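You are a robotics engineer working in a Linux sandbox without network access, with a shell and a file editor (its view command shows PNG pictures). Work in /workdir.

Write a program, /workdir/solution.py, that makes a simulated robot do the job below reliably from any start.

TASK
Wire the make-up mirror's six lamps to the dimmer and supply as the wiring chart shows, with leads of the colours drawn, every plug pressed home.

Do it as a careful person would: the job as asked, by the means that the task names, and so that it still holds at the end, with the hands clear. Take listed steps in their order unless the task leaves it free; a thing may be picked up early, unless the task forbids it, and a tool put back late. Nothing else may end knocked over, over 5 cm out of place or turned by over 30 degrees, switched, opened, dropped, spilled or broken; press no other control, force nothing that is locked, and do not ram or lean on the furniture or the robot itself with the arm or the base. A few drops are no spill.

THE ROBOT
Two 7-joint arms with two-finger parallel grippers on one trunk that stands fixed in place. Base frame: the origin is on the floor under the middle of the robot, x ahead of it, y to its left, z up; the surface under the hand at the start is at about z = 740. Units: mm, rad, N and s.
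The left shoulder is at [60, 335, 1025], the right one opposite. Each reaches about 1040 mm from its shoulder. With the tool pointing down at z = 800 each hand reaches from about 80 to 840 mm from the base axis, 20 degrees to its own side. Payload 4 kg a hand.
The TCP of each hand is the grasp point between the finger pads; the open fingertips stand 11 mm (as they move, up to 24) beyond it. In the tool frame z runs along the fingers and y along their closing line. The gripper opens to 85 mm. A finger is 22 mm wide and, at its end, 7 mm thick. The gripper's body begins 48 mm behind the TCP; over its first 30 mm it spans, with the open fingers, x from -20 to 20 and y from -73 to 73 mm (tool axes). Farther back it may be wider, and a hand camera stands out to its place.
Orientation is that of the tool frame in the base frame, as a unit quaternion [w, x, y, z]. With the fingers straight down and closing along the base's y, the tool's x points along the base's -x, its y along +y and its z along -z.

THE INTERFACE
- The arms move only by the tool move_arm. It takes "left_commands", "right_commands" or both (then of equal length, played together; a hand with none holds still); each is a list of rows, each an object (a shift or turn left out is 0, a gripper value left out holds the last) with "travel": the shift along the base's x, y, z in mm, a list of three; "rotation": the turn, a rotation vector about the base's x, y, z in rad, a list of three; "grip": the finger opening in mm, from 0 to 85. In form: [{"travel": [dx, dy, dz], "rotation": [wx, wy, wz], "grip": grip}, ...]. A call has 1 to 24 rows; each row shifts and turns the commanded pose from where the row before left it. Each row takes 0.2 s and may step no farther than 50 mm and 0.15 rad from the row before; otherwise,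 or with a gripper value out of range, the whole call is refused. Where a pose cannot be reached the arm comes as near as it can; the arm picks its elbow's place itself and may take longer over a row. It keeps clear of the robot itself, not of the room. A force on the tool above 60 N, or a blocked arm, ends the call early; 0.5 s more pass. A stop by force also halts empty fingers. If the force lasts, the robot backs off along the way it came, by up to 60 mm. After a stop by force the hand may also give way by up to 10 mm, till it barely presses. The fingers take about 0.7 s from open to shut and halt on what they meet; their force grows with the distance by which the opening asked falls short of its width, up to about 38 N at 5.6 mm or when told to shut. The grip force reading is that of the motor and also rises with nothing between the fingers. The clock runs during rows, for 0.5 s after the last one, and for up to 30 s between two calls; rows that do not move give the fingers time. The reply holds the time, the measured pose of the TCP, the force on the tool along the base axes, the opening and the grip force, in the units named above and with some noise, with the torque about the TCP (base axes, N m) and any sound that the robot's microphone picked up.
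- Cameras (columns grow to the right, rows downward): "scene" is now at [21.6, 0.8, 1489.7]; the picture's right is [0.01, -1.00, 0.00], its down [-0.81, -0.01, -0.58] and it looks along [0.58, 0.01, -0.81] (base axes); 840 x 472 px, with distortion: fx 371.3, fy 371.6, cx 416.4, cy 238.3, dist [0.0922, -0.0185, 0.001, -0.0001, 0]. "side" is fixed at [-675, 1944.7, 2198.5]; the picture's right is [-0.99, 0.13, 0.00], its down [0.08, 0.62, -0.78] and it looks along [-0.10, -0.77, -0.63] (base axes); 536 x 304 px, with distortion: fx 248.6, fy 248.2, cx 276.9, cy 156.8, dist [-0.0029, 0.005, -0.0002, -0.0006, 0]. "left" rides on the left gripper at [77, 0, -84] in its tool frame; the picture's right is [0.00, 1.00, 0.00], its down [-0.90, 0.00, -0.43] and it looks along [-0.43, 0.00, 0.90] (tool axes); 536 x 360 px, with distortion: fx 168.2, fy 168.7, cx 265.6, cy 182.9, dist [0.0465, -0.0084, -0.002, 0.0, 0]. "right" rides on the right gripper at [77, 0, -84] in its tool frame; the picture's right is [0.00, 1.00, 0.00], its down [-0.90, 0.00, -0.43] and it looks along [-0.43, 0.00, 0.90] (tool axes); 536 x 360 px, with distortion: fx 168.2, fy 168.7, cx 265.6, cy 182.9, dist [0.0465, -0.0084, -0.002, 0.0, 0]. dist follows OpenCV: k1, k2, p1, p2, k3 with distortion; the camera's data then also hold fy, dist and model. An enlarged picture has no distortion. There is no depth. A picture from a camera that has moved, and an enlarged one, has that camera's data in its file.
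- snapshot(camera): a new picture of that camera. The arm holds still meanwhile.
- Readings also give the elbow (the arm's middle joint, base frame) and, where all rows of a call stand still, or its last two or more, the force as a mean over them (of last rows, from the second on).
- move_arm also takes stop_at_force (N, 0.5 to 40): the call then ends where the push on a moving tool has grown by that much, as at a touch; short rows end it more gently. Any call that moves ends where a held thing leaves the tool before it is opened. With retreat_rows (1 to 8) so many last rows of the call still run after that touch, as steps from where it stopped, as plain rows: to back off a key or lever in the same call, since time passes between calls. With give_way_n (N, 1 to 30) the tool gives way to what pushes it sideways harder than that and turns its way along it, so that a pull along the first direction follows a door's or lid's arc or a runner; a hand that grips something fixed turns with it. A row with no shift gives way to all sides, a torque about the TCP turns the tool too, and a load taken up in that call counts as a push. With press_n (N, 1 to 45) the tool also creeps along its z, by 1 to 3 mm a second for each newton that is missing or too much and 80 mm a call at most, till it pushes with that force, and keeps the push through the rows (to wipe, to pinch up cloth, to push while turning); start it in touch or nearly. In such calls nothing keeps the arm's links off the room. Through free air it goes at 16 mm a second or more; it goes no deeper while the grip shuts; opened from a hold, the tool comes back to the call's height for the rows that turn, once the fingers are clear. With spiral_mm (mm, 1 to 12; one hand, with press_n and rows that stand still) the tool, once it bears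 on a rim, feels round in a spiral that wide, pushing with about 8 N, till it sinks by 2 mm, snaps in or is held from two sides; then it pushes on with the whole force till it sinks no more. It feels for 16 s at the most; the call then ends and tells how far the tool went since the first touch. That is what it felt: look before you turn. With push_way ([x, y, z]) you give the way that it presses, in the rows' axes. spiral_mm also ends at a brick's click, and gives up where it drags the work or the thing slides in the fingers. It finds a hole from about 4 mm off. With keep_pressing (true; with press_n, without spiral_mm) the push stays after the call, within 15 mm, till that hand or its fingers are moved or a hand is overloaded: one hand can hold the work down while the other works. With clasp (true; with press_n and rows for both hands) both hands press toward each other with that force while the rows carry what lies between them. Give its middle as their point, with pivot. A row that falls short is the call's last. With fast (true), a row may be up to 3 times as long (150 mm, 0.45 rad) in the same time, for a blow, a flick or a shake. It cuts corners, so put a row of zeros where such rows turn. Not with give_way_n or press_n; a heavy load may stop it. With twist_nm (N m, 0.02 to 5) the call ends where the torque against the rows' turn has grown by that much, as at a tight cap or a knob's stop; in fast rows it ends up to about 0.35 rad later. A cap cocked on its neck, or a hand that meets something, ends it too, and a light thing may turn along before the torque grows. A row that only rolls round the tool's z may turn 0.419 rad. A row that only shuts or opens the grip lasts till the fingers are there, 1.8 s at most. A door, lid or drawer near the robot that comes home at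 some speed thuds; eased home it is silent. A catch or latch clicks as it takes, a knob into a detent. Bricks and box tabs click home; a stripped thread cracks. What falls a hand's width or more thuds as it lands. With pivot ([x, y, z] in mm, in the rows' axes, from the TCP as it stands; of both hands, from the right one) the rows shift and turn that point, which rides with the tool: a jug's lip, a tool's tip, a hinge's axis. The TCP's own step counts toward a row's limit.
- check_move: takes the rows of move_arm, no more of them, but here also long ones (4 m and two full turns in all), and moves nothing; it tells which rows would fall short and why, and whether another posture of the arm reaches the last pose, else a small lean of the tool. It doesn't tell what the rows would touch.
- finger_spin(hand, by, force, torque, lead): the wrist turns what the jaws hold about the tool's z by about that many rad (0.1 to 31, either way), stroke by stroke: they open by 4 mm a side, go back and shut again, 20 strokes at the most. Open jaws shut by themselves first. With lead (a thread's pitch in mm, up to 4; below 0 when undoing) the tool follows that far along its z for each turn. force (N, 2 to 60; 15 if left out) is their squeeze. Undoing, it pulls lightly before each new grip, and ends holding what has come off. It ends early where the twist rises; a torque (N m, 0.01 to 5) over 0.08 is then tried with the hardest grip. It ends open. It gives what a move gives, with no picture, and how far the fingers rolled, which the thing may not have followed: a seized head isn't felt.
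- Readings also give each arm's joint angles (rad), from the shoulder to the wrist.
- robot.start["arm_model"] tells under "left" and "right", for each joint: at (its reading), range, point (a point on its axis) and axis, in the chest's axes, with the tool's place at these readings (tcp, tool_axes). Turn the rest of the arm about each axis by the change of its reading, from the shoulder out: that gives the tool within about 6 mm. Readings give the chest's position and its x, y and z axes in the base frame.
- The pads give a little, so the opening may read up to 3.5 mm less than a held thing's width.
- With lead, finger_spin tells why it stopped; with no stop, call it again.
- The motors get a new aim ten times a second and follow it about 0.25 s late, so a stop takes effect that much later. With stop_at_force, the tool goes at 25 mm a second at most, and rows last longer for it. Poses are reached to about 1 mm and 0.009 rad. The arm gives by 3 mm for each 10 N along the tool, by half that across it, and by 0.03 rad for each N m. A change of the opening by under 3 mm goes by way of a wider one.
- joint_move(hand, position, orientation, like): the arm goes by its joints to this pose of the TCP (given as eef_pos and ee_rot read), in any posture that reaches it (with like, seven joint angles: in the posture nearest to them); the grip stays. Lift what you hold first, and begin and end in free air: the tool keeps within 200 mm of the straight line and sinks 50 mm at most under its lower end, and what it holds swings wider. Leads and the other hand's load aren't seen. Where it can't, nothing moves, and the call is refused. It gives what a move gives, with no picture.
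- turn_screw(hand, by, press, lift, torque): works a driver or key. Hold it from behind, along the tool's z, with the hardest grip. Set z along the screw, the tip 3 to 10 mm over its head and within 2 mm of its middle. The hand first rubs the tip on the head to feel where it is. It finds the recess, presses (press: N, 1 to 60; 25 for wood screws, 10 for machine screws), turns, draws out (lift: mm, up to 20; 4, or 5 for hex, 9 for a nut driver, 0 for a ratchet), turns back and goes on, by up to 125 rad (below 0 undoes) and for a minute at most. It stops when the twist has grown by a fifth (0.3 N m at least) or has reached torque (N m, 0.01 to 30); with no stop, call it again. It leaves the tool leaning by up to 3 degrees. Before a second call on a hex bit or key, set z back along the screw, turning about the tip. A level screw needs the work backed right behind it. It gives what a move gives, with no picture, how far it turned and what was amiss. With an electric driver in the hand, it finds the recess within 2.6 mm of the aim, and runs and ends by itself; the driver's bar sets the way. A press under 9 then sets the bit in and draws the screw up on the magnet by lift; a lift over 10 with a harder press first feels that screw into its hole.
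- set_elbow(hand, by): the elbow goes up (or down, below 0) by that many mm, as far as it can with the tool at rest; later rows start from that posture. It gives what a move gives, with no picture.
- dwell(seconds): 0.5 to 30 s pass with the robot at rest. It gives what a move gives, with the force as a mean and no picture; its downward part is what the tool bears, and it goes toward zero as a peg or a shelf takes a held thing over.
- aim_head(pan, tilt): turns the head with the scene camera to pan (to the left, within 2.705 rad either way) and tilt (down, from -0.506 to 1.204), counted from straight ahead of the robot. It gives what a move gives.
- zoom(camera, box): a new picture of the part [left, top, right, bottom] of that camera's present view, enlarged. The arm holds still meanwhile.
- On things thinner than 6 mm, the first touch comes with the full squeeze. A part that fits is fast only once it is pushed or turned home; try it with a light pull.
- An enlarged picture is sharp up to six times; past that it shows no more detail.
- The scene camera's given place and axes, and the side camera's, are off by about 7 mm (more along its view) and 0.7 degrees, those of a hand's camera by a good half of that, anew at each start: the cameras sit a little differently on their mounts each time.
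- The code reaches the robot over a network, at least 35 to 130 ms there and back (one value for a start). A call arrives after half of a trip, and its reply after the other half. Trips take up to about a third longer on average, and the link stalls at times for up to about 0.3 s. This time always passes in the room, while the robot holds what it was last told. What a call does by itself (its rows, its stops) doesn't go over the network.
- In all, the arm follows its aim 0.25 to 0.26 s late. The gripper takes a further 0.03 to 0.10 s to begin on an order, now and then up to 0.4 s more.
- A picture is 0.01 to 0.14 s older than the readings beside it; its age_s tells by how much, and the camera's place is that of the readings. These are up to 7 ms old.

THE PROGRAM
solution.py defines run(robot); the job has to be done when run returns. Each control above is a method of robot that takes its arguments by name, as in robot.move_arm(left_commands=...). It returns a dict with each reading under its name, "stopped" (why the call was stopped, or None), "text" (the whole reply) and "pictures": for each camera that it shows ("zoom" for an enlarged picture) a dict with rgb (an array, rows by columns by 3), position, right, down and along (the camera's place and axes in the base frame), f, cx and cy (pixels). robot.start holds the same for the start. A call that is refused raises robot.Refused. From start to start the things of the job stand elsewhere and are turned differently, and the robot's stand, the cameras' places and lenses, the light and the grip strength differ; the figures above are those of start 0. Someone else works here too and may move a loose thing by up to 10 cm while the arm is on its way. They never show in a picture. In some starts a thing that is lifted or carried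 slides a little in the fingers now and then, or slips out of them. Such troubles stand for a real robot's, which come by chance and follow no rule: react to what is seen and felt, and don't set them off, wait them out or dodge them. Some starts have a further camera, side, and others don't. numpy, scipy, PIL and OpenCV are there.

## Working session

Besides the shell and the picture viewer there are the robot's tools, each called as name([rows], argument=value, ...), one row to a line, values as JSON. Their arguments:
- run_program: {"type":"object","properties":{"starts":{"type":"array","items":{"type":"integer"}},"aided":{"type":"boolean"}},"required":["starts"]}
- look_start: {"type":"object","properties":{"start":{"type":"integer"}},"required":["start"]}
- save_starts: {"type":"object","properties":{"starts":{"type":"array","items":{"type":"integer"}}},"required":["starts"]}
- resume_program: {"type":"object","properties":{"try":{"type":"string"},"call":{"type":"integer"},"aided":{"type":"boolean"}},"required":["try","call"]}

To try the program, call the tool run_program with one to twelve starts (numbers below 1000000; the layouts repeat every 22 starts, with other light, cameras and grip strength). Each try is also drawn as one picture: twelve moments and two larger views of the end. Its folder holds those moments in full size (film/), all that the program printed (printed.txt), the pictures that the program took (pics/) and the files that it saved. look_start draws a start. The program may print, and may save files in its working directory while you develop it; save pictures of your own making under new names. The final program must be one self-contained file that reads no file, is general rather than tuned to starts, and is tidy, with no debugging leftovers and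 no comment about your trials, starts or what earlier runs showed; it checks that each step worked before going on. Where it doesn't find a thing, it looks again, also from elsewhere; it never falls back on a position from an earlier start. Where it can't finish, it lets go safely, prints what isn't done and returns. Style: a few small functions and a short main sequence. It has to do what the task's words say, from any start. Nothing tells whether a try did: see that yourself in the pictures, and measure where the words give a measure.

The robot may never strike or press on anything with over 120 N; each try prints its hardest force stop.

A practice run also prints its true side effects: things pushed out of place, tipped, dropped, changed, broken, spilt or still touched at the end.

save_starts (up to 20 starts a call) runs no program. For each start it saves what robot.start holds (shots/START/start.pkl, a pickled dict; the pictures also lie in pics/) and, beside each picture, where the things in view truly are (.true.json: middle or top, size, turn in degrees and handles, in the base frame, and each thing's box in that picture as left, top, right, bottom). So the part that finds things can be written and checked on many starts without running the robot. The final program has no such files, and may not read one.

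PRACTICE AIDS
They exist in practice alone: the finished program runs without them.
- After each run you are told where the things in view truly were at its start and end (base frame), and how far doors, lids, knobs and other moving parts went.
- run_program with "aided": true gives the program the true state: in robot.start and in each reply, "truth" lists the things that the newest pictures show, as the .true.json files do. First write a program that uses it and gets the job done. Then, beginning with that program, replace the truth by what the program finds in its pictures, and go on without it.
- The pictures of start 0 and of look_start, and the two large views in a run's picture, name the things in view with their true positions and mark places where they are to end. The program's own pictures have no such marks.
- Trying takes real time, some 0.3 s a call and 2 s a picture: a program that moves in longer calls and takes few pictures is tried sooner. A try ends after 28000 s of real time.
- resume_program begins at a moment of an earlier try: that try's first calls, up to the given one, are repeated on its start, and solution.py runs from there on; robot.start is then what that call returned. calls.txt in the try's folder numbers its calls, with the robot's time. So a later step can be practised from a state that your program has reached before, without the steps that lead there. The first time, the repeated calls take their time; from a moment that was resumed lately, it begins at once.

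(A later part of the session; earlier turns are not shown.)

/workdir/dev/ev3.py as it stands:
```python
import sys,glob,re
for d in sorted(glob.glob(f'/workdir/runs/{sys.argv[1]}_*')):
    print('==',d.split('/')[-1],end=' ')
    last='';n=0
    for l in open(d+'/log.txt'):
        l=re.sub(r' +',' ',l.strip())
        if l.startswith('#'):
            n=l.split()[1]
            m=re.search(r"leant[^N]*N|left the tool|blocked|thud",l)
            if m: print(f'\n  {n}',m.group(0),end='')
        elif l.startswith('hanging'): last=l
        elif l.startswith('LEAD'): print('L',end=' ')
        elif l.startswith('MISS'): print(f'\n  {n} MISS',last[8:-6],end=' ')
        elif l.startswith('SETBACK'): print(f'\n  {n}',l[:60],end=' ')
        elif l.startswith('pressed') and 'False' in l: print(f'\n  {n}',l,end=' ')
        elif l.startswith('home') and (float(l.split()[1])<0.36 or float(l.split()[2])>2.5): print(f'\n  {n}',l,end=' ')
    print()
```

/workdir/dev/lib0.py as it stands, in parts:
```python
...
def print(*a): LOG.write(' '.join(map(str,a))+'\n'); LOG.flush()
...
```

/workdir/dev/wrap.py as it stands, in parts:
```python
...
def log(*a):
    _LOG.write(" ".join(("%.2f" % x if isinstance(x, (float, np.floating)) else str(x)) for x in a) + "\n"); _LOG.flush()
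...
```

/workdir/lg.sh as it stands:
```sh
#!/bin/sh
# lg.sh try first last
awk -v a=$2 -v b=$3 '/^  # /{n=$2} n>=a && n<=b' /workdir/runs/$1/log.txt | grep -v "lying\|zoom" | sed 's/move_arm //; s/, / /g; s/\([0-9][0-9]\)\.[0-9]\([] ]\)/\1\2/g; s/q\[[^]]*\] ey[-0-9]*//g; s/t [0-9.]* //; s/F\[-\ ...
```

run_program(starts=[1005,103,201,121,218,1010], aided=true)

```text
start 1005: the program ran to its end; ended at 788 s after 441 calls; force stops 0; side effects: none; picture: runs/049_start1005/film.png
truly, at the start (base frame, mm): red link lead middle [737.0, 485.0, 743.0]; red barrel plug middle [738.0, 408.0, 745.0], turned 12.0 degrees; red barrel plug middle [780.0, 422.0, 745.0], turned -154.0 degrees; blue link lead middle [645.0, 485.0, 742.0]; blue barrel plug middle [574.0, 421.0, 745.0], turned -34.0 degrees; blue barrel plug middle [610.0, 396.0, 745.0], turned 145.0 degrees; white link lead middle [383.0, 374.0, 743.0]; white barrel plug middle [381.0, 302.0, 745.0], turned 12.0 degrees; white barrel plug middle [423.0, 315.0, 745.0], turned -158.0 degrees; white link lead middle [374.0, -237.0, 743.0]; white barrel plug middle [389.0, -168.0, 745.0], turned -26.0 degrees; white barrel plug middle [427.0, -190.0, 745.0], turned 145.0 degrees; white link lead middle [572.0, -244.0, 743.0]; white barrel plug middle [538.0, -181.0, 745.0], turned 15.0 degrees; white barrel plug middle [581.0, -173.0, 745.0], turned -174.0 degrees; white link lead middle [677.0, -291.0, 743.0]
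truly, at the end (base frame, mm): red link lead middle [616.0, 352.0, 840.0]; red barrel plug middle [598.0, 325.0, 786.0], turned -74.0 degrees; red barrel plug middle [658.0, 325.0, 786.0], turned 77.0 degrees; blue link lead middle [606.0, -66.0, 831.0]; blue barrel plug middle [498.0, -95.0, 786.0], turned 107.0 degrees; blue barrel plug middle [698.0, -95.0, 786.0], turned -132.0 degrees; white link lead middle [713.0, 14.0, 850.0]; white barrel plug middle [698.0, 30.0, 786.0], turned 166.0 degrees; white barrel plug middle [698.0, -15.0, 786.0], turned -139.0 degrees; white link lead middle [712.0, 125.0, 850.0]; white barrel plug middle [698.0, 110.0, 786.0], turned 164.0 degrees; white barrel plug middle [698.0, 155.0, 786.0], turned 147.0 degrees; white link lead middle [511.0, 127.0, 850.0]; white barrel plug middle [498.0, 110.0, 786.0], turned -165.0 degrees; white barrel plug middle [498.0, 155.0, 786.0], turned 159.0 degrees; white link lead middle [508.0, -2.0, 848.0]
All seven leads are plugged in.

start 103: the program ran to its end; ended at 803 s after 468 calls; force stops 0; side effects: none; picture: runs/049_start103/film.png
truly, at the start (base frame, mm): red link lead middle [736.0, 485.0, 743.0]; red barrel plug middle [738.0, 409.0, 745.0], turned 12.0 degrees; red barrel plug middle [780.0, 422.0, 745.0], turned -154.0 degrees; blue link lead middle [645.0, 485.0, 742.0]; blue barrel plug middle [574.0, 421.0, 745.0], turned -34.0 degrees; blue barrel plug middle [610.0, 396.0, 745.0], turned 145.0 degrees; white link lead middle [383.0, 374.0, 743.0]; white barrel plug middle [381.0, 302.0, 745.0], turned 12.0 degrees; white barrel plug middle [423.0, 315.0, 745.0], turned -158.0 degrees; white link lead middle [374.0, -237.0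, 743.0]; white barrel plug middle [389.0, -167.0, 745.0], turned -26.0 degrees; white barrel plug middle [427.0, -189.0, 745.0], turned 145.0 degrees; white link lead middle [572.0, -244.0, 743.0]; white barrel plug middle [538.0, -181.0, 745.0], turned 15.0 degrees; white barrel plug middle [581.0, -173.0, 745.0], turned -174.0 degrees; white link lead middle [677.0, -291.0, 743.0]
truly, at the end (base frame, mm): red link lead middle [617.0, 352.0, 842.0]; red barrel plug middle [598.0, 326.0, 786.0], turned -76.0 degrees; red barrel plug middle [658.0, 325.0, 786.0], turned 75.0 degrees; blue link lead middle [605.0, -66.0, 830.0]; blue barrel plug middle [498.0, -95.0, 786.0], turned 107.0 degrees; blue barrel plug middle [698.0, -95.0, 786.0], turned -125.0 degrees; white link lead middle [713.0, 14.0, 850.0]; white barrel plug middle [698.0, 30.0, 786.0], turned 165.0 degrees; white barrel plug middle [698.0, -15.0, 786.0], turned -147.0 degrees; white link lead middle [712.0, 126.0, 850.0]; white barrel plug middle [698.0, 111.0, 786.0], turned 164.0 degrees; white barrel plug middle [698.0, 155.0, 786.0], turned 153.0 degrees; white link lead middle [512.0, 127.0, 849.0]; white barrel plug middle [498.0, 110.0, 786.0], turned -164.0 degrees; white barrel plug middle [498.0, 155.0, 786.0], turned 150.0 degrees; white link lead middle [508.0, -1.0, 850.0]
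Setback from dimmer OUT to 1 IN: a hand has met something
All seven leads are plugged in.

start 201: the program ran to its end; ended at 787 s after 450 calls; force stops 0; side effects: none; picture: runs/049_start201/film.png
truly, at the start (base frame, mm): red link lead middle [825.0, 347.0, 743.0]; red barrel plug middle [808.0, 273.0, 745.0], turned -2.0 degrees; red barrel plug middle [852.0, 276.0, 745.0], turned -168.0 degrees; blue link lead middle [575.0, 488.0, 742.0]; blue barrel plug middle [549.0, 396.0, 745.0], turned -2.0 degrees; blue barrel plug middle [593.0, 394.0, 745.0], turned 177.0 degrees; white link lead middle [409.0, 428.0, 743.0]; white barrel plug middle [413.0, 356.0, 745.0], turned 16.0 degrees; white barrel plug middle [454.0, 372.0, 745.0], turned -154.0 degrees; white link lead middle [396.0, -216.0, 743.0]; white barrel plug middle [341.0, -171.0, 745.0], turned 37.0 degrees; white barrel plug middle [378.0, -147.0, 745.0], turned -153.0 degrees; white link lead middle [505.0, -294.0, 743.0]; white barrel plug middle [493.0, -224.0, 745.0], turned -4.0 degrees; white barrel plug middle [536.0, -230.0, 745.0], turned 167.0 degrees; white link lead middle [634.0, -291.0, 743.0]
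truly, at the end (base frame, mm): red link lead middle [640.0, 275.0, 855.0]; red barrel plug middle [658.0, 275.0, 786.0], turned 166.0 degrees; red barrel plug middle [598.0, 275.0, 786.0], turned -145.0 degrees; blue link lead middle [595.0, -166.0, 841.0]; blue barrel plug middle [698.0, -145.0, 786.0], turned -96.0 degrees; blue barrel plug middle [498.0, -145.0, 786.0], turned 72.0 degrees; white link lead middle [715.0, 88.0, 849.0]; white barrel plug middle [698.0, 106.0, 786.0], turned 166.0 degrees; white barrel plug middle [698.0, 60.0, 786.0], turned 173.0 degrees; white link lead middle [712.0, -49.0, 851.0]; white barrel plug middle [698.0, -65.0, 786.0], turned -163.0 degrees; white barrel plug middle [698.0, -20.0, 786.0], turned 152.0 degrees; white link lead middle [513.0, 74.0, 847.0]; white barrel plug middle [498.0, 60.0, 786.0], turned -166.0 degrees; white barrel plug middle [498.0, 105.0, 786.0], turned 154.0 degrees; white link lead middle [508.0, -54.0, 848.0]
All seven leads are plugged in.

start 121: the program ran to its end; ended at 794 s after 437 calls; force stops 0; side effects: none; picture: runs/049_start121/film.png
truly, at the start (base frame, mm): red link lead middle [793.0, 363.0, 743.0]; red barrel plug middle [801.0, 287.0, 745.0], turned 17.0 degrees; red barrel plug middle [841.0, 304.0, 745.0], turned -150.0 degrees; blue link lead middle [568.0, 471.0, 742.0]; blue barrel plug middle [589.0, 378.0, 745.0], turned 26.0 degrees; blue barrel plug middle [628.0, 397.0, 745.0], turned -155.0 degrees; white link lead middle [500.0, 442.0, 743.0]; white barrel plug middle [471.0, 377.0, 745.0], turned -11.0 degrees; white barrel plug middle [514.0, 372.0, 745.0], turned 179.0 degrees; white link lead middle [334.0, -211.0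, 743.0]; white barrel plug middle [331.0, -140.0, 745.0], turned -11.0 degrees; white barrel plug middle [374.0, -152.0, 745.0], turned 159.0 degrees; white link lead middle [543.0, -318.0, 743.0]; white barrel plug middle [514.0, -253.0, 745.0], turned 10.0 degrees; white barrel plug middle [558.0, -248.0, 745.0], turned -179.0 degrees; white link lead middle [636.0, -325.0, 743.0]
truly, at the end (base frame, mm): red link lead middle [642.0, 273.0, 854.0]; red barrel plug middle [658.0, 275.0, 786.0], turned 160.0 degrees; red barrel plug middle [598.0, 275.0, 786.0], turned -130.0 degrees; blue link lead middle [604.0, -117.0, 826.0]; blue barrel plug middle [498.0, -145.0, 786.0], turned 103.0 degrees; blue barrel plug middle [698.0, -146.0, 786.0], turned -122.0 degrees; white link lead middle [716.0, 87.0, 849.0]; white barrel plug middle [698.0, 105.0, 786.0], turned 163.0 degrees; white barrel plug middle [698.0, 60.0, 786.0], turned -180.0 degrees; white link lead middle [710.0, -49.0, 851.0]; white barrel plug middle [698.0, -66.0, 786.0], turned -167.0 degrees; white barrel plug middle [698.0, -20.0, 786.0], turned 159.0 degrees; white link lead middle [512.0, 74.0, 849.0]; white barrel plug middle [498.0, 60.0, 786.0], turned -163.0 degrees; white barrel plug middle [498.0, 105.0, 786.0], turned 138.0 degrees; white link lead middle [507.0, -53.0, 847.0]
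All seven leads are plugged in.

start 218: the program ran to its end; ended at 785 s after 451 calls; force stops 0; side effects: none; picture: runs/049_start218/film.png
truly, at the start (base frame, mm): red link lead middle [730.0, 374.0, 743.0]; red barrel plug middle [690.0, 309.0, 745.0], turned -21.0 degrees; red barrel plug middle [733.0, 298.0, 745.0], turned 173.0 degrees; blue link lead middle [582.0, 413.0, 742.0]; blue barrel plug middle [595.0, 318.0, 745.0], turned 22.0 degrees; blue barrel plug middle [636.0, 334.0, 745.0], turned -159.0 degrees; white link lead middle [354.0, 326.0, 743.0]; white barrel plug middle [362.0, 255.0, 745.0], turned 19.0 degrees; white barrel plug middle [402.0, 273.0, 745.0], turned -150.0 degrees; white link lead middle [375.0, -212.0, 743.0]; white barrel plug middle [330.0, -158.0, 745.0], turned 26.0 degrees; white barrel plug middle [370.0, -141.0, 745.0], turned -163.0 degrees; white link lead middle [496.0, -346.0, 743.0]; white barrel plug middle [474.0, -278.0, 745.0], turned 4.0 degrees; white barrel plug middle [518.0, -279.0, 745.0], turned 175.0 degrees; white link lead middle [572.0, -372.0, 743.0]
truly, at the end (base frame, mm): red link lead middle [640.0, 225.0, 855.0]; red barrel plug middle [658.0, 225.0, 786.0], turned 162.0 degrees; red barrel plug middle [598.0, 225.0, 786.0], turned -136.0 degrees; blue link lead middle [605.0, -166.0, 829.0]; blue barrel plug middle [498.0, -195.0, 786.0], turned 104.0 degrees; blue barrel plug middle [698.0, -195.0, 786.0], turned -123.0 degrees; white link lead middle [713.0, -87.0, 850.0]; white barrel plug middle [698.0, -70.0, 786.0], turned 164.0 degrees; white barrel plug middle [698.0, -115.0, 786.0], turned -150.0 degrees; white link lead middle [711.0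, 25.0, 850.0]; white barrel plug middle [698.0, 10.0, 786.0], turned 164.0 degrees; white barrel plug middle [698.0, 55.0, 786.0], turned 158.0 degrees; white link lead middle [512.0, 26.0, 850.0]; white barrel plug middle [498.0, 10.0, 786.0], turned -164.0 degrees; white barrel plug middle [498.0, 55.0, 786.0], turned 148.0 degrees; white link lead middle [508.0, -104.0, 847.0]
All seven leads are plugged in.

start 1010: the program ran to its end; ended at 831 s after 471 calls; force stops 0; side effects: none; picture: runs/049_start1010/film.png
truly, at the start (base frame, mm): red link lead middle [730.0, 374.0, 743.0]; red barrel plug middle [690.0, 309.0, 745.0], turned -21.0 degrees; red barrel plug middle [733.0, 298.0, 745.0], turned 173.0 degrees; blue link lead middle [582.0, 413.0, 742.0]; blue barrel plug middle [595.0, 318.0, 745.0], turned 22.0 degrees; blue barrel plug middle [636.0, 334.0, 745.0], turned -159.0 degrees; white link lead middle [354.0, 326.0, 743.0]; white barrel plug middle [362.0, 255.0, 745.0], turned 19.0 degrees; white barrel plug middle [402.0, 273.0, 745.0], turned -150.0 degrees; white link lead middle [375.0, -212.0, 743.0]; white barrel plug middle [330.0, -158.0, 745.0], turned 26.0 degrees; white barrel plug middle [370.0, -141.0, 745.0], turned -163.0 degrees; white link lead middle [496.0, -346.0, 743.0]; white barrel plug middle [474.0, -278.0, 745.0], turned 4.0 degrees; white barrel plug middle [518.0, -279.0, 745.0], turned 175.0 degrees; white link lead middle [572.0, -372.0, 743.0]
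truly, at the end (base frame, mm): red link lead middle [638.0, 229.0, 855.0]; red barrel plug middle [657.0, 226.0, 786.0], turned 164.0 degrees; red barrel plug middle [598.0, 225.0, 786.0], turned -133.0 degrees; blue link lead middle [603.0, -167.0, 825.0]; blue barrel plug middle [498.0, -195.0, 786.0], turned 105.0 degrees; blue barrel plug middle [698.0, -195.0, 786.0], turned -122.0 degrees; white link lead middle [716.0, -85.0, 847.0]; white barrel plug middle [698.0, -70.0, 786.0], turned 166.0 degrees; white barrel plug middle [698.0, -115.0, 786.0], turned -135.0 degrees; white link lead middle [711.0, 24.0, 850.0]; white barrel plug middle [698.0, 10.0, 786.0], turned 166.0 degrees; white barrel plug middle [698.0, 55.0, 786.0], turned 154.0 degrees; white link lead middle [512.0, 26.0, 849.0]; white barrel plug middle [498.0, 10.0, 786.0], turned -163.0 degrees; white barrel plug middle [498.0, 55.0, 786.0], turned 161.0 degrees; white link lead middle [507.0, -103.0, 848.0]
Setback from 5 IN to 4 OUT: a plug slid on the way
Setback from 5 IN to 4 OUT: stopped in row 7 (left hand): the held thing left the tool; the commanded pose is now the measured one
All seven leads are plugged in.
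```

```bash
cd /workdir; python3 dev/ev3.py 049; grep -h SEAT runs/049_*/log.txt | sort | uniq -c; grep -h "  home" runs/049_*/log.txt | awk '{print $3}' | sort -n | tail -4 | tr '\n' ' '; python3 - <<'E'
import glob,re,numpy as np
for f in sorted(glob.glob('runs/049_*/log.txt')):
    L=[l for l in open(f) if 'press_n' in l]; out=[]
    for a,b in zip(L,L[1:]):
        if "'press_n': 20" in b:
            g=lambda l:[np.array(eval(x)) for x in re.findall(r'\[[-0-9., ]*\]',l)[:2]]
            (pa,fa),(pb,fb)=g(a),g(b); out.append(f"{pb[2]-pa[2]:.1f}/{fb[2]:.0f}/{np.hypot(*fb[:2]):.0f}"+('' if 'sank' in a else '*'))
    print(f[5:-8],*out)
E
```

```text
== 049_start1005 L L L L L L L 
== 049_start1010 L 
  75 SETBACK a plug slid on the way 
  91 left the tool
  91 SETBACK stopped in row 7 (left hand): the held thing left th L L L L L L 
== 049_start103 L L L L L L L 
  449 SETBACK a hand has met something 
== 049_start121 L L L L L L L 
== 049_start201 L L L L L L L 
== 049_start218 L L L L L L L 
     30    SEAT 786.00 0 [764.0, 807.0]
      1    SEAT 786.00 0 [765.0, 807.0]
     19    SEAT 786.00 1 [764.0, 807.0]
      9    SEAT 786.00 2 [764.0, 807.0]
      1    SEAT 786.00 2 [764.0, 808.0]
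0.53 0.58 0.75 1.28 049_start1005 -0.1/19/9 -0.1/20/9 -0.1/19/9 -0.3/21/12 -0.2/19/4 -0.4/19/8 0.0/21/6 -0.1/20/7 -0.1/19/6 -0.2/20/9 -0.1/20/6 -0.3/20/12 -0.1/21/5 -0.2/19/8
049_start1010 -0.1/20/11 -0.2/20/9 -0.1/20/10 -0.2/19/10 -0.2/19/6 -0.2/20/7 -0.1/20/7 -0.1/21/5 -0.1/19/9 -0.1/20/8 -0.2/20/7 -0.1/20/10 -0.1/22/4 -0.2/20/8
049_start103 -0.2/21/10 -1.0/20/9 -0.9/19/8 -0.3/20/11 -0.2/20/6 -0.2/20/8 -0.1/19/5 -0.2/19/5 -0.2/20/6 -0.5/19/9 -0.1/19/7 -0.4/20/12 -0.2/19/4 -0.2/20/9
049_start121 -0.2/21/9 -0.3/20/7 -0.2/20/8 -0.3/21/10 -0.1/20/7 -0.1/20/6 -0.2/19/5 -0.1/22/6 -0.2/20/7 -0.1/20/7 -0.1/20/7 -0.6/20/10 -0.2/20/4 -0.1/20/8
049_start201 -0.1/20/10 -0.2/19/9 -0.1/20/9 -0.2/20/10 -0.1/21/6 -0.1/21/7 -0.2/20/7 -0.2/20/6 -0.1/20/8 -0.2/21/9 -0.2/20/8 -0.2/20/12 -0.1/21/4 -0.1/19/9
049_start218 -0.2/20/10 -0.2/21/10 -0.2/21/10 -0.3/20/9 -0.2/21/5 -0.2/19/7 -0.1/20/7 -0.3/21/6 -0.1/19/7 -0.2/20/8 -0.1/18/8 -0.3/21/11 -0.1/21/5 -0.3/20/8
```

```bash
cd /workdir; ./lg.sh 049_start103 438 455 200; wc -l src/*
```

```text
 # 438 L [500 332 824] w11 
 # 439 L [500 332 817] w11 {'stop_at_force': 3} ["stopped in row 10 (left hand): the force on the tool changed by as much as was asked; the commanded pose now lies on the row's line as far along as th
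 dab 0 -0.36
 # 440 L [498 332 808] w11 {'press_n': 18} ['the left tool went since the first touch: [-2.7 0.3 -9.4]' 'heard: snap' 'stopped in row 4 (left hand): it sank and bears again or is held from two sides; 
 pressed [-1.29 -0.59 -9.11] True
 # 441 L [498 332 808] F[-4.3 1.3 18] w11 {'press_n': 20} 
 # 442 L [498 332 808] w23 
 # 443 R [503 230 824] w10 
 # 444 R [503 228 824] w10 
 # 445 R [502 228 813] w10 {'stop_at_force': 3} ["stopped in row 15 (right hand): the force on the tool changed by as much as was asked; the commanded pose now lies on the row's line as far along as t
 dab 0 2.96
 # 446 R [502 227 806] w10 {'press_n': 18} ['the right tool went since the first touch: [0.4 -0.1 -6.1]' 'heard: snap' 'stopped in row 4 (right hand): it sank and bears again or is held from two sides
 pressed [ -1.21 -0.94 -10.55] True
 # 447 R [502 227 806] F[-4.7 -7.4 20] w10 {'press_n': 20} 
 # 448 R [502 228 806] w23 
 # 449 L [497 364 841] w23 R [506 211 823] F[-10 13 0.1] w23 
SETBACK a hand has met something
 # 450 L [498 394 872] w23 R [535 172 857] w23 
 # 451 L [497 392 945] w23 R [533 174 942] w23 
 # 452 L [399 471 1018] w23 R [422 -335 1018] w23 
 home 0.71 0.09
 home 0.71 -0.11
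 SEAT 786.00 0 [764 807]
 home 0.72 -1.44
 SEAT 786.00 0 [764 807]
   83 src/a_head.py
  147 src/b_vision.py
  187 src/c_rig.py
  115 src/d_mirror.py
  107 src/e_plugs.py
   99 src/f_plan.py
  246 src/g_steps.py
   88 src/z_main.py
 1072 total
```

```bash
cd /workdir; cat src/g_steps.py src/z_main.py
```

```text
# --------------------------------------------------------------- the steps

def draw_clear(rig, mirror):
    """Open the empty hands, draw them off along their fingers, then up over the leads."""
    for hand in rig.empty_hands():
        if rig.opening(hand) < 20:
            rig.grip(hand, 24)
    low = [hand for hand in rig.empty_hands() if rig.pose(hand).at[2] < mirror.centre[2] + OVER_LEADS]
    rig.move({hand: rig.pose(hand).backed(45) for hand in low}, step=15)
    rig.move({hand: rig.pose(hand).raised(hand, mirror.centre[2] + OVER_LEADS + 50) for hand in low})


def lift(rig, mirror, colour):
    """Lift the held lead till it is clear of all else."""
    height = mirror.centre[2] + OVER_LEADS + 30 + LENGTH[colour] * (len(rig.held) == 1)
    rig.move({hand: rig.pose(hand).raised(hand, height) for hand in rig.held}, step=25)


def bring_forward(rig, mirror, colour):
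    """Lift the held lead and bring it before the mirror."""
    lift(rig, mirror, colour)
    goals = {}
    for hand in rig.held:
        pose = rig.pose(hand)
        y = pose.at[1] if len(rig.held) == 1 else 75 * SIDE[hand]
        goals[hand] = pose._replace(at=np.array([handover(mirror)[0], y, pose.at[2]]))
    rig.move(goals, step=30)


def take_lying(rig, mirror, colour, hand, plug, flip, lean):
    """Look closely at a lying plug and take hold of it."""
    pose = lifting_pose(hand, plug, flip, lean)
    rig.grip(hand, 50)
    rig.move({hand: pose.backed(60).raised(hand, mirror.centre[2] + OVER_LEADS + 60)})
    rig.move({hand: pose.backed(60)}, rest=4)
    plug, its_colour = lying_plug(rig.look(hand, middle(plug), 50), middle(plug), 12)
    if its_colour != colour:
        raise Miss("the plug isn't where it lay")
    pose = lifting_pose(hand, plug, np.sign(plug.axis @ pose.axes[:, 0]), lean)
    rig.grip(hand, 22)
    rig.settle(hand, pose.backed(14))
    rig.move({hand: pose}, step=4, rest=1, stop_at_force=12)
    rig.clasp(hand, plug, ready=False)


def fetch_lead(rig, mirror, colour, balls):
    """Pick up the lead of a colour that lies most freely, rather by a plug that hasn't been tried."""
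    rig.park()
    spots = mirror.to_base([(*spot, BODY_R - SOCKET_HEIGHT) for spot in SURVEY_SPOTS])
    plugs = [(plug, 100 * clutter + 25 * times_among(plug, rig.tried))
             for plug, clutter in search_bench(rig, mirror, spots, colour)]
    grasp = choose_grasp(rig, plugs, balls)
    rig.tried.append(grasp.plug)
    take_lying(rig, mirror, colour, *grasp)
    bring_forward(rig, mirror, colour)


def take_hanging(rig, hand, mirror, offer, lean):
    """Take the plug that hangs from the other hand when that is in its offering pose."""
    def sight(expected, half, radius):
        return hanging_plug([rig.look(camera, middle(expected), half) for camera in ("scene", hand)], expected, radius)

    out = heading(OUTWARD[hand])
    pose = holding_pose(plug_about(handover(mirror), UP), OUTWARD[hand], lean)
    rig.grip(hand, 70)
    rig.move({OTHER[hand]: offer, hand: pose.shifted(120 * out + 30 * UP)})
    rig.move({hand: pose.shifted(55 * out)}, rest=10)
    plug = sight(plug_about(handover(mirror), unit(UP + 0.15 * out)), 85, 65)
    if middle(plug)[2] > handover(mirror)[2] + 30:
        raise Miss("the plug hangs too close under the other hand")
    for further in np.radians((0, 1, 3, 5)):  # leaning further makes room for a lead that bulges toward the hand
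        spot = middle(plug)
        between = plug_about(spot, unit((plug.axis @ out) * out + plug.axis * UP))
        rig.settle(hand, holding_pose(between, OUTWARD[hand], lean + further))
        plug = sight(plug, 55, 25)
        if np.linalg.norm(middle(plug) - spot) < 2.5:
            rig.clasp(hand, plug, ready=True)
            return
    raise Miss("the hanging plug doesn't keep still")


def let_hang(rig, hand, mirror, colour, slack=8):
    """Let one hand's plug go. A lead keeps its bends, so one fresh from the bench is first drawn out straight."""
    other, out = OTHER[hand], np.array([0, SIDE[hand], 0])
    high, facing = offering_pose(rig, other, mirror, colour), offering_pose(rig, hand, mirror, colour).facing
    if abs(rig.plug_in_hand(hand).axis[2]) > 0.5:
        rig.move({other: high, hand: upright_at(rig, hand, handover(mirror), facing)}, step=20, stop_at_force=3)
    else:
        high = high.shifted((50 - LENGTH[colour] / 2) * out)
        pose = Pose(np.zeros(3), facing, 0.5 * out)
        far, own = high.to_base(rig.plug_in_hand(other)), pose.to_base(rig.plug_in_hand(hand))
        taut = pose.shifted(far.tip + SLEEVE * far.axis - own.tip - (SLEEVE + LENGTH[colour]) * own.axis)
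        rig.move({other: high.shifted(25 * out - 50 * UP), hand: taut.shifted(115 * UP - 17 * out)}, step=20)
        rig.move({other: high, hand: taut.shifted(23 * own.axis)}, step=20)
        rig.move({hand: taut.shifted(slack * own.axis)}, step=1.5, stop_at_force=3)
    if other in rig.held:
        rig.release(hand, 70)
        rig.move({hand: rig.pose(hand).shifted(40 * out + 20 * UP)})


def straighten(rig, hand, mirror, colour, balls):
    """Trail the other hand's lead on the bench, where its free plug lies flat; take that and pull the kinks out."""
    rig.park()
    end = trailing_end(mirror, OTHER[hand])
    strays = [plug for plug, _ in survey(rig.look("scene", end, 190), mirror, end, colour)]
    lay_down(rig, mirror, colour)
    plugs = [(plug, np.linalg.norm(middle(plug) - end)) for plug, _ in search_bench(rig, mirror, [end], colour, strays)]
    holder = rig.pose(OTHER[hand])
    grasp = choose_grasp(rig, plugs, np.vstack([balls, hand_balls(holder)]))
    pose = lifting_pose(*grasp)
    if not rig.held or crowding(pose, hand_balls(holder)) or SIDE[hand] * (pose.at - holder.at)[1] < 45:
        raise Miss("the free plug can't be got at")
    take_lying(rig, mirror, colour, *grasp)
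    lift(rig, mirror, colour)
    let_hang(rig, hand, mirror, colour, slack=-12)


def take_free_end(rig, hand, mirror, colour, lean, balls):
    """Take the held lead's other plug. If that hangs askew whichever way the lead is turned, straighten the lead."""
    for angle in (np.pi / 2, 0.5):
        with suppress(Miss):
            take_hanging(rig, hand, mirror, offering_pose(rig, OTHER[hand], mirror, colour, angle), lean)
            return
        log("MISS")  # DEV
    straighten(rig, hand, mirror, colour, balls)


def take_standing(rig, hand, target):
    """Take hold of the plug that stands in a socket."""
    plug = Plug(target.at - BARREL * UP, UP)
    pose = holding_pose(plug, target.facing, target.lean)
    rig.grip(hand, 22)
    rig.move({hand: pose.backed(45).raised(hand, target.at[2] + OVER_LEADS + 50)})
    rig.move({hand: pose.backed(45)})
    rig.settle(hand, pose)
    del rig.filled[target.name]
    rig.clasp(hand, plug, ready=False)
    rig.filled[target.name] = False


def feel_for_hole(rig, hand, target, in_doubt):
    """Set the held plug down. If it may have slid in the fingers, dab it along that line till its tip dips in."""
    pose, depths = upright_at(rig, hand, target.at, target.facing), {}

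    def dab(aside):
        above = pose.shifted(aside * heading(target.facing) + (5 - min(depths.values(), default=-2)) * UP)
        rig.settle(hand, above)
        rig.move({hand: above.shifted(-16 * UP)}, step=0.9, stop_at_force=3)
        depths[aside] = pose.at[2] - rig.pose(hand).at[2]
        log("   dab", aside, depths[aside])  # DEV

    dab(0)
    if -2 < depths[0] < DIP + 1.2 and not in_doubt:
        return
    for aside in (-3, 3, -6, 6, -9, 9, -12, 12):
        dab(aside)
        if aside > 0 and np.ptp(list(depths.values())) > DIP / 4:
            break
    deepest = max(depths, key=lambda aside: depths[aside] - abs(aside) / 30)
    if deepest != aside:
        dab(deepest)


def push_down(rig, hand, force=20, rows=8, **options):
    """Press the held plug down; tells whether it snapped in."""
    return "snap" in rig.play({hand: [STILL] * rows}, press_n=force, push_way=[0, 0, -1], **options)["text"]


def press_home(rig, hand, target):
    """Feel the held plug into its socket till it snaps, press on so that it sits flush, and let it go."""
    plug = rig.plug_in_hand(hand)
    for force, in_doubt in ((18, False), (24, True)):
        feel_for_hole(rig, hand, target, in_doubt)
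        snapped = push_down(rig, hand, force, rows=4, spiral_mm=5)
        tip = rig.pose(hand).to_base(plug).tip
        log("   pressed", tip - target.at, snapped)  # DEV
        if snapped or np.linalg.norm(tip + BARREL * UP - target.at) < 3.5:
            rig.filled[target.name] = push_down(rig, hand) or snapped
            rig.release(hand, 24)
            return
        rig.move({hand: rig.pose(hand).shifted(20 * UP)}, step=10)
    rig.held[hand] = Hold(rig.plug_in_hand(hand), ready=False)
    raise Setback(f"the plug didn't go into {target.name}")


def plug_in(rig, mirror, targets):
    """Carry both plugs over their sockets and press them home."""
    def over_sockets(aside, rise):
        return {hand: upright_at(rig, hand, target.at + (0, aside * SIDE[hand], rise), target.facing)
                for hand, target in targets.items()}

    rig.move({hand: upright_at(rig, hand, handover(mirror) + (0, 50 * side, 50), side * np.pi / 2)
              for hand, side in SIDE.items()}, step=20)
    rig.move({hand: pose.raised(hand, pose.at[2]) for hand, pose in over_sockets(12, OVER_LEADS + 15).items()})
    rig.move(over_sockets(6, 30), step=25)
    if sum(hold.ready for hold in rig.held.values()) < 2:
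        raise Setback("a plug slid on the way")
    for hand in SIDE:
        press_home(rig, hand, targets[hand])
    draw_clear(rig, mirror)


def press_again(rig, hand, mirror, target):
    """Press a plug that is in its socket but may not be home."""
    rig.park()
    take_standing(rig, hand, target)
    push_down(rig, hand, 24)
    rig.filled[target.name] = hand in rig.held
    rig.release(hand, 24)
    draw_clear(rig, mirror)


def pull_out(rig, hand, mirror, colour, target):
    """Unplug a lead whose other end has to be taken anew. The arm pulls best leaning toward its shoulder."""
    rig.park()
    take_standing(rig, hand, target._replace(facing=bearing(Pose(target.at, 0.0).arm(hand)), lean=-0.55))
    goal = rig.pose(hand).shifted(20 * UP)
    rig.move({hand: goal}, step=2, rest=2, stop_at_force=30)
    if rig.pose(hand).at[2] < goal.at[2] - 6 or hand not in rig.held:
        rig.release(hand, 24)
        raise Setback(f"the plug doesn't come out of {target.name}")
    del rig.filled[target.name]
    bring_forward(rig, mirror, colour)


def lay_down(rig, mirror, colour):
    """Lower the held lead onto the bare bench before the mirror. One hand alone draws it out on the way down."""
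    rig.park()
    goals = {}
    for hand in rig.held:
        high, end = offering_pose(rig, hand, mirror, colour), trailing_end(mirror, hand)
        if len(rig.held) == 1:
            rig.move({hand: high._replace(at=end).raised(hand, high.at[2])}, rest=5)
        out, lean = np.array([0, SIDE[hand], 0]), max(0.4 - abs(rig.plug_in_hand(hand).axis[2]), 0.1)
        goals[hand] = Pose(end + (LENGTH[colour] / len(rig.held) + 50) * out + 42 * UP, high.facing, lean * out)
    rig.move(goals, step=18, rest=15)


def inspect(rig, mirror):
    """Look at every plug, and note those that don't seem to be home."""
    rig.park()
    for name, socket in zip(SOCKETS, mirror.sockets()):
        if rig.filled.get(name):
            rig.filled[name] = looks_home(rig.look("scene", socket, 70), socket)


# ----------------------------------------------------------------- the job

def is_wired(rig, lead):
    return all(rig.filled.get(name) for name in (lead.left, lead.right))


def ends_in(rig, lead):
    """The hands whose sockets hold a plug of this lead."""
    return [hand for hand in SIDE if getattr(lead, hand) in rig.filled]


def next_step(rig, mirror, lead):
    """Do what comes next for a lead, going by what the hands hold and what is plugged in."""
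    balls = obstacles(mirror, [other for other in CHART if other != lead and ends_in(rig, other)])
    targets = {hand: plan_socket(hand, mirror, getattr(lead, hand), balls) for hand in SIDE}
    inside = sorted(ends_in(rig, lead), key=lambda hand: rig.filled[targets[hand].name])
    empty, unready = rig.empty_hands(), [hand for hand in rig.held if not rig.held[hand].ready]
    if len(inside) == 2:
        press_again(rig, inside[0], mirror, targets[inside[0]])
    elif inside:
        pull_out(rig, inside[0], mirror, lead.colour, targets[inside[0]])
    elif not rig.held:
        fetch_lead(rig, mirror, lead.colour, balls)
    elif empty:
        take_free_end(rig, empty[0], mirror, lead.colour, targets[empty[0]].lean, balls)
    elif unready:
        let_hang(rig, unready[-1], mirror, lead.colour)
    else:
        plug_in(rig, mirror, targets)


def persist(step, *arguments):
    """Take a step, and again after a setback; gives None if it fails three times."""
    for _ in range(3):
        try:
            return step(*arguments)
        except Setback as setback:
            print(f"Setback: {setback}")
    return None


def back_off(rig, mirror, lead):
    """After a setback, get the hands, and the lead unless it is plugged in at one end, away from the mirror."""
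    if ends_in(rig, lead):
        rig.release_all()
    draw_clear(rig, mirror)
    if any(rig.pose(hand).at[0] > handover(mirror)[0] + 60 for hand in rig.held):
        bring_forward(rig, mirror, lead.colour)


def wire(rig, mirror, lead):
    """Work on a lead till both its plugs are home. After too many setbacks, lay it down and let it go."""
    setbacks = 0
    log("LEAD", lead) if not is_wired(rig, lead) else 0  # DEV
    for _ in range(MOST_STEPS):
        if is_wired(rig, lead) or setbacks >= PATIENCE:
            break
        try:
            next_step(rig, mirror, lead)
        except Setback as setback:
            print(f"Setback from {lead.left} to {lead.right}: {setback}")
            log("SETBACK", setback)  # DEV
            setbacks += PATIENCE if isinstance(setback, Impasse) else 1
            persist(back_off, rig, mirror, lead)
    if rig.held:
        persist(lay_down, rig, mirror, lead.colour)
        persist(rig.release_all)
        persist(draw_clear, rig, mirror)


def unwired(rig):
    return [lead for lead in CHART if not is_wired(rig, lead)]


def run(robot):
    rig = Rig(robot)
    mirror = persist(measure_mirror, rig)
    for _ in range(ROUNDS):
        if mirror is None or not unwired(rig):
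            break
        for lead, _ in product(unwired(rig), range(ATTEMPTS)):
            wire(rig, mirror, lead)
        persist(inspect, rig, mirror)
    persist(rig.park)
    undone = [f"{lead.colour} lead from {lead.left} to {lead.right}" for lead in unwired(rig)]
    print("Not done: " + ", ".join(undone) if undone else "All seven leads are plugged in.")
```

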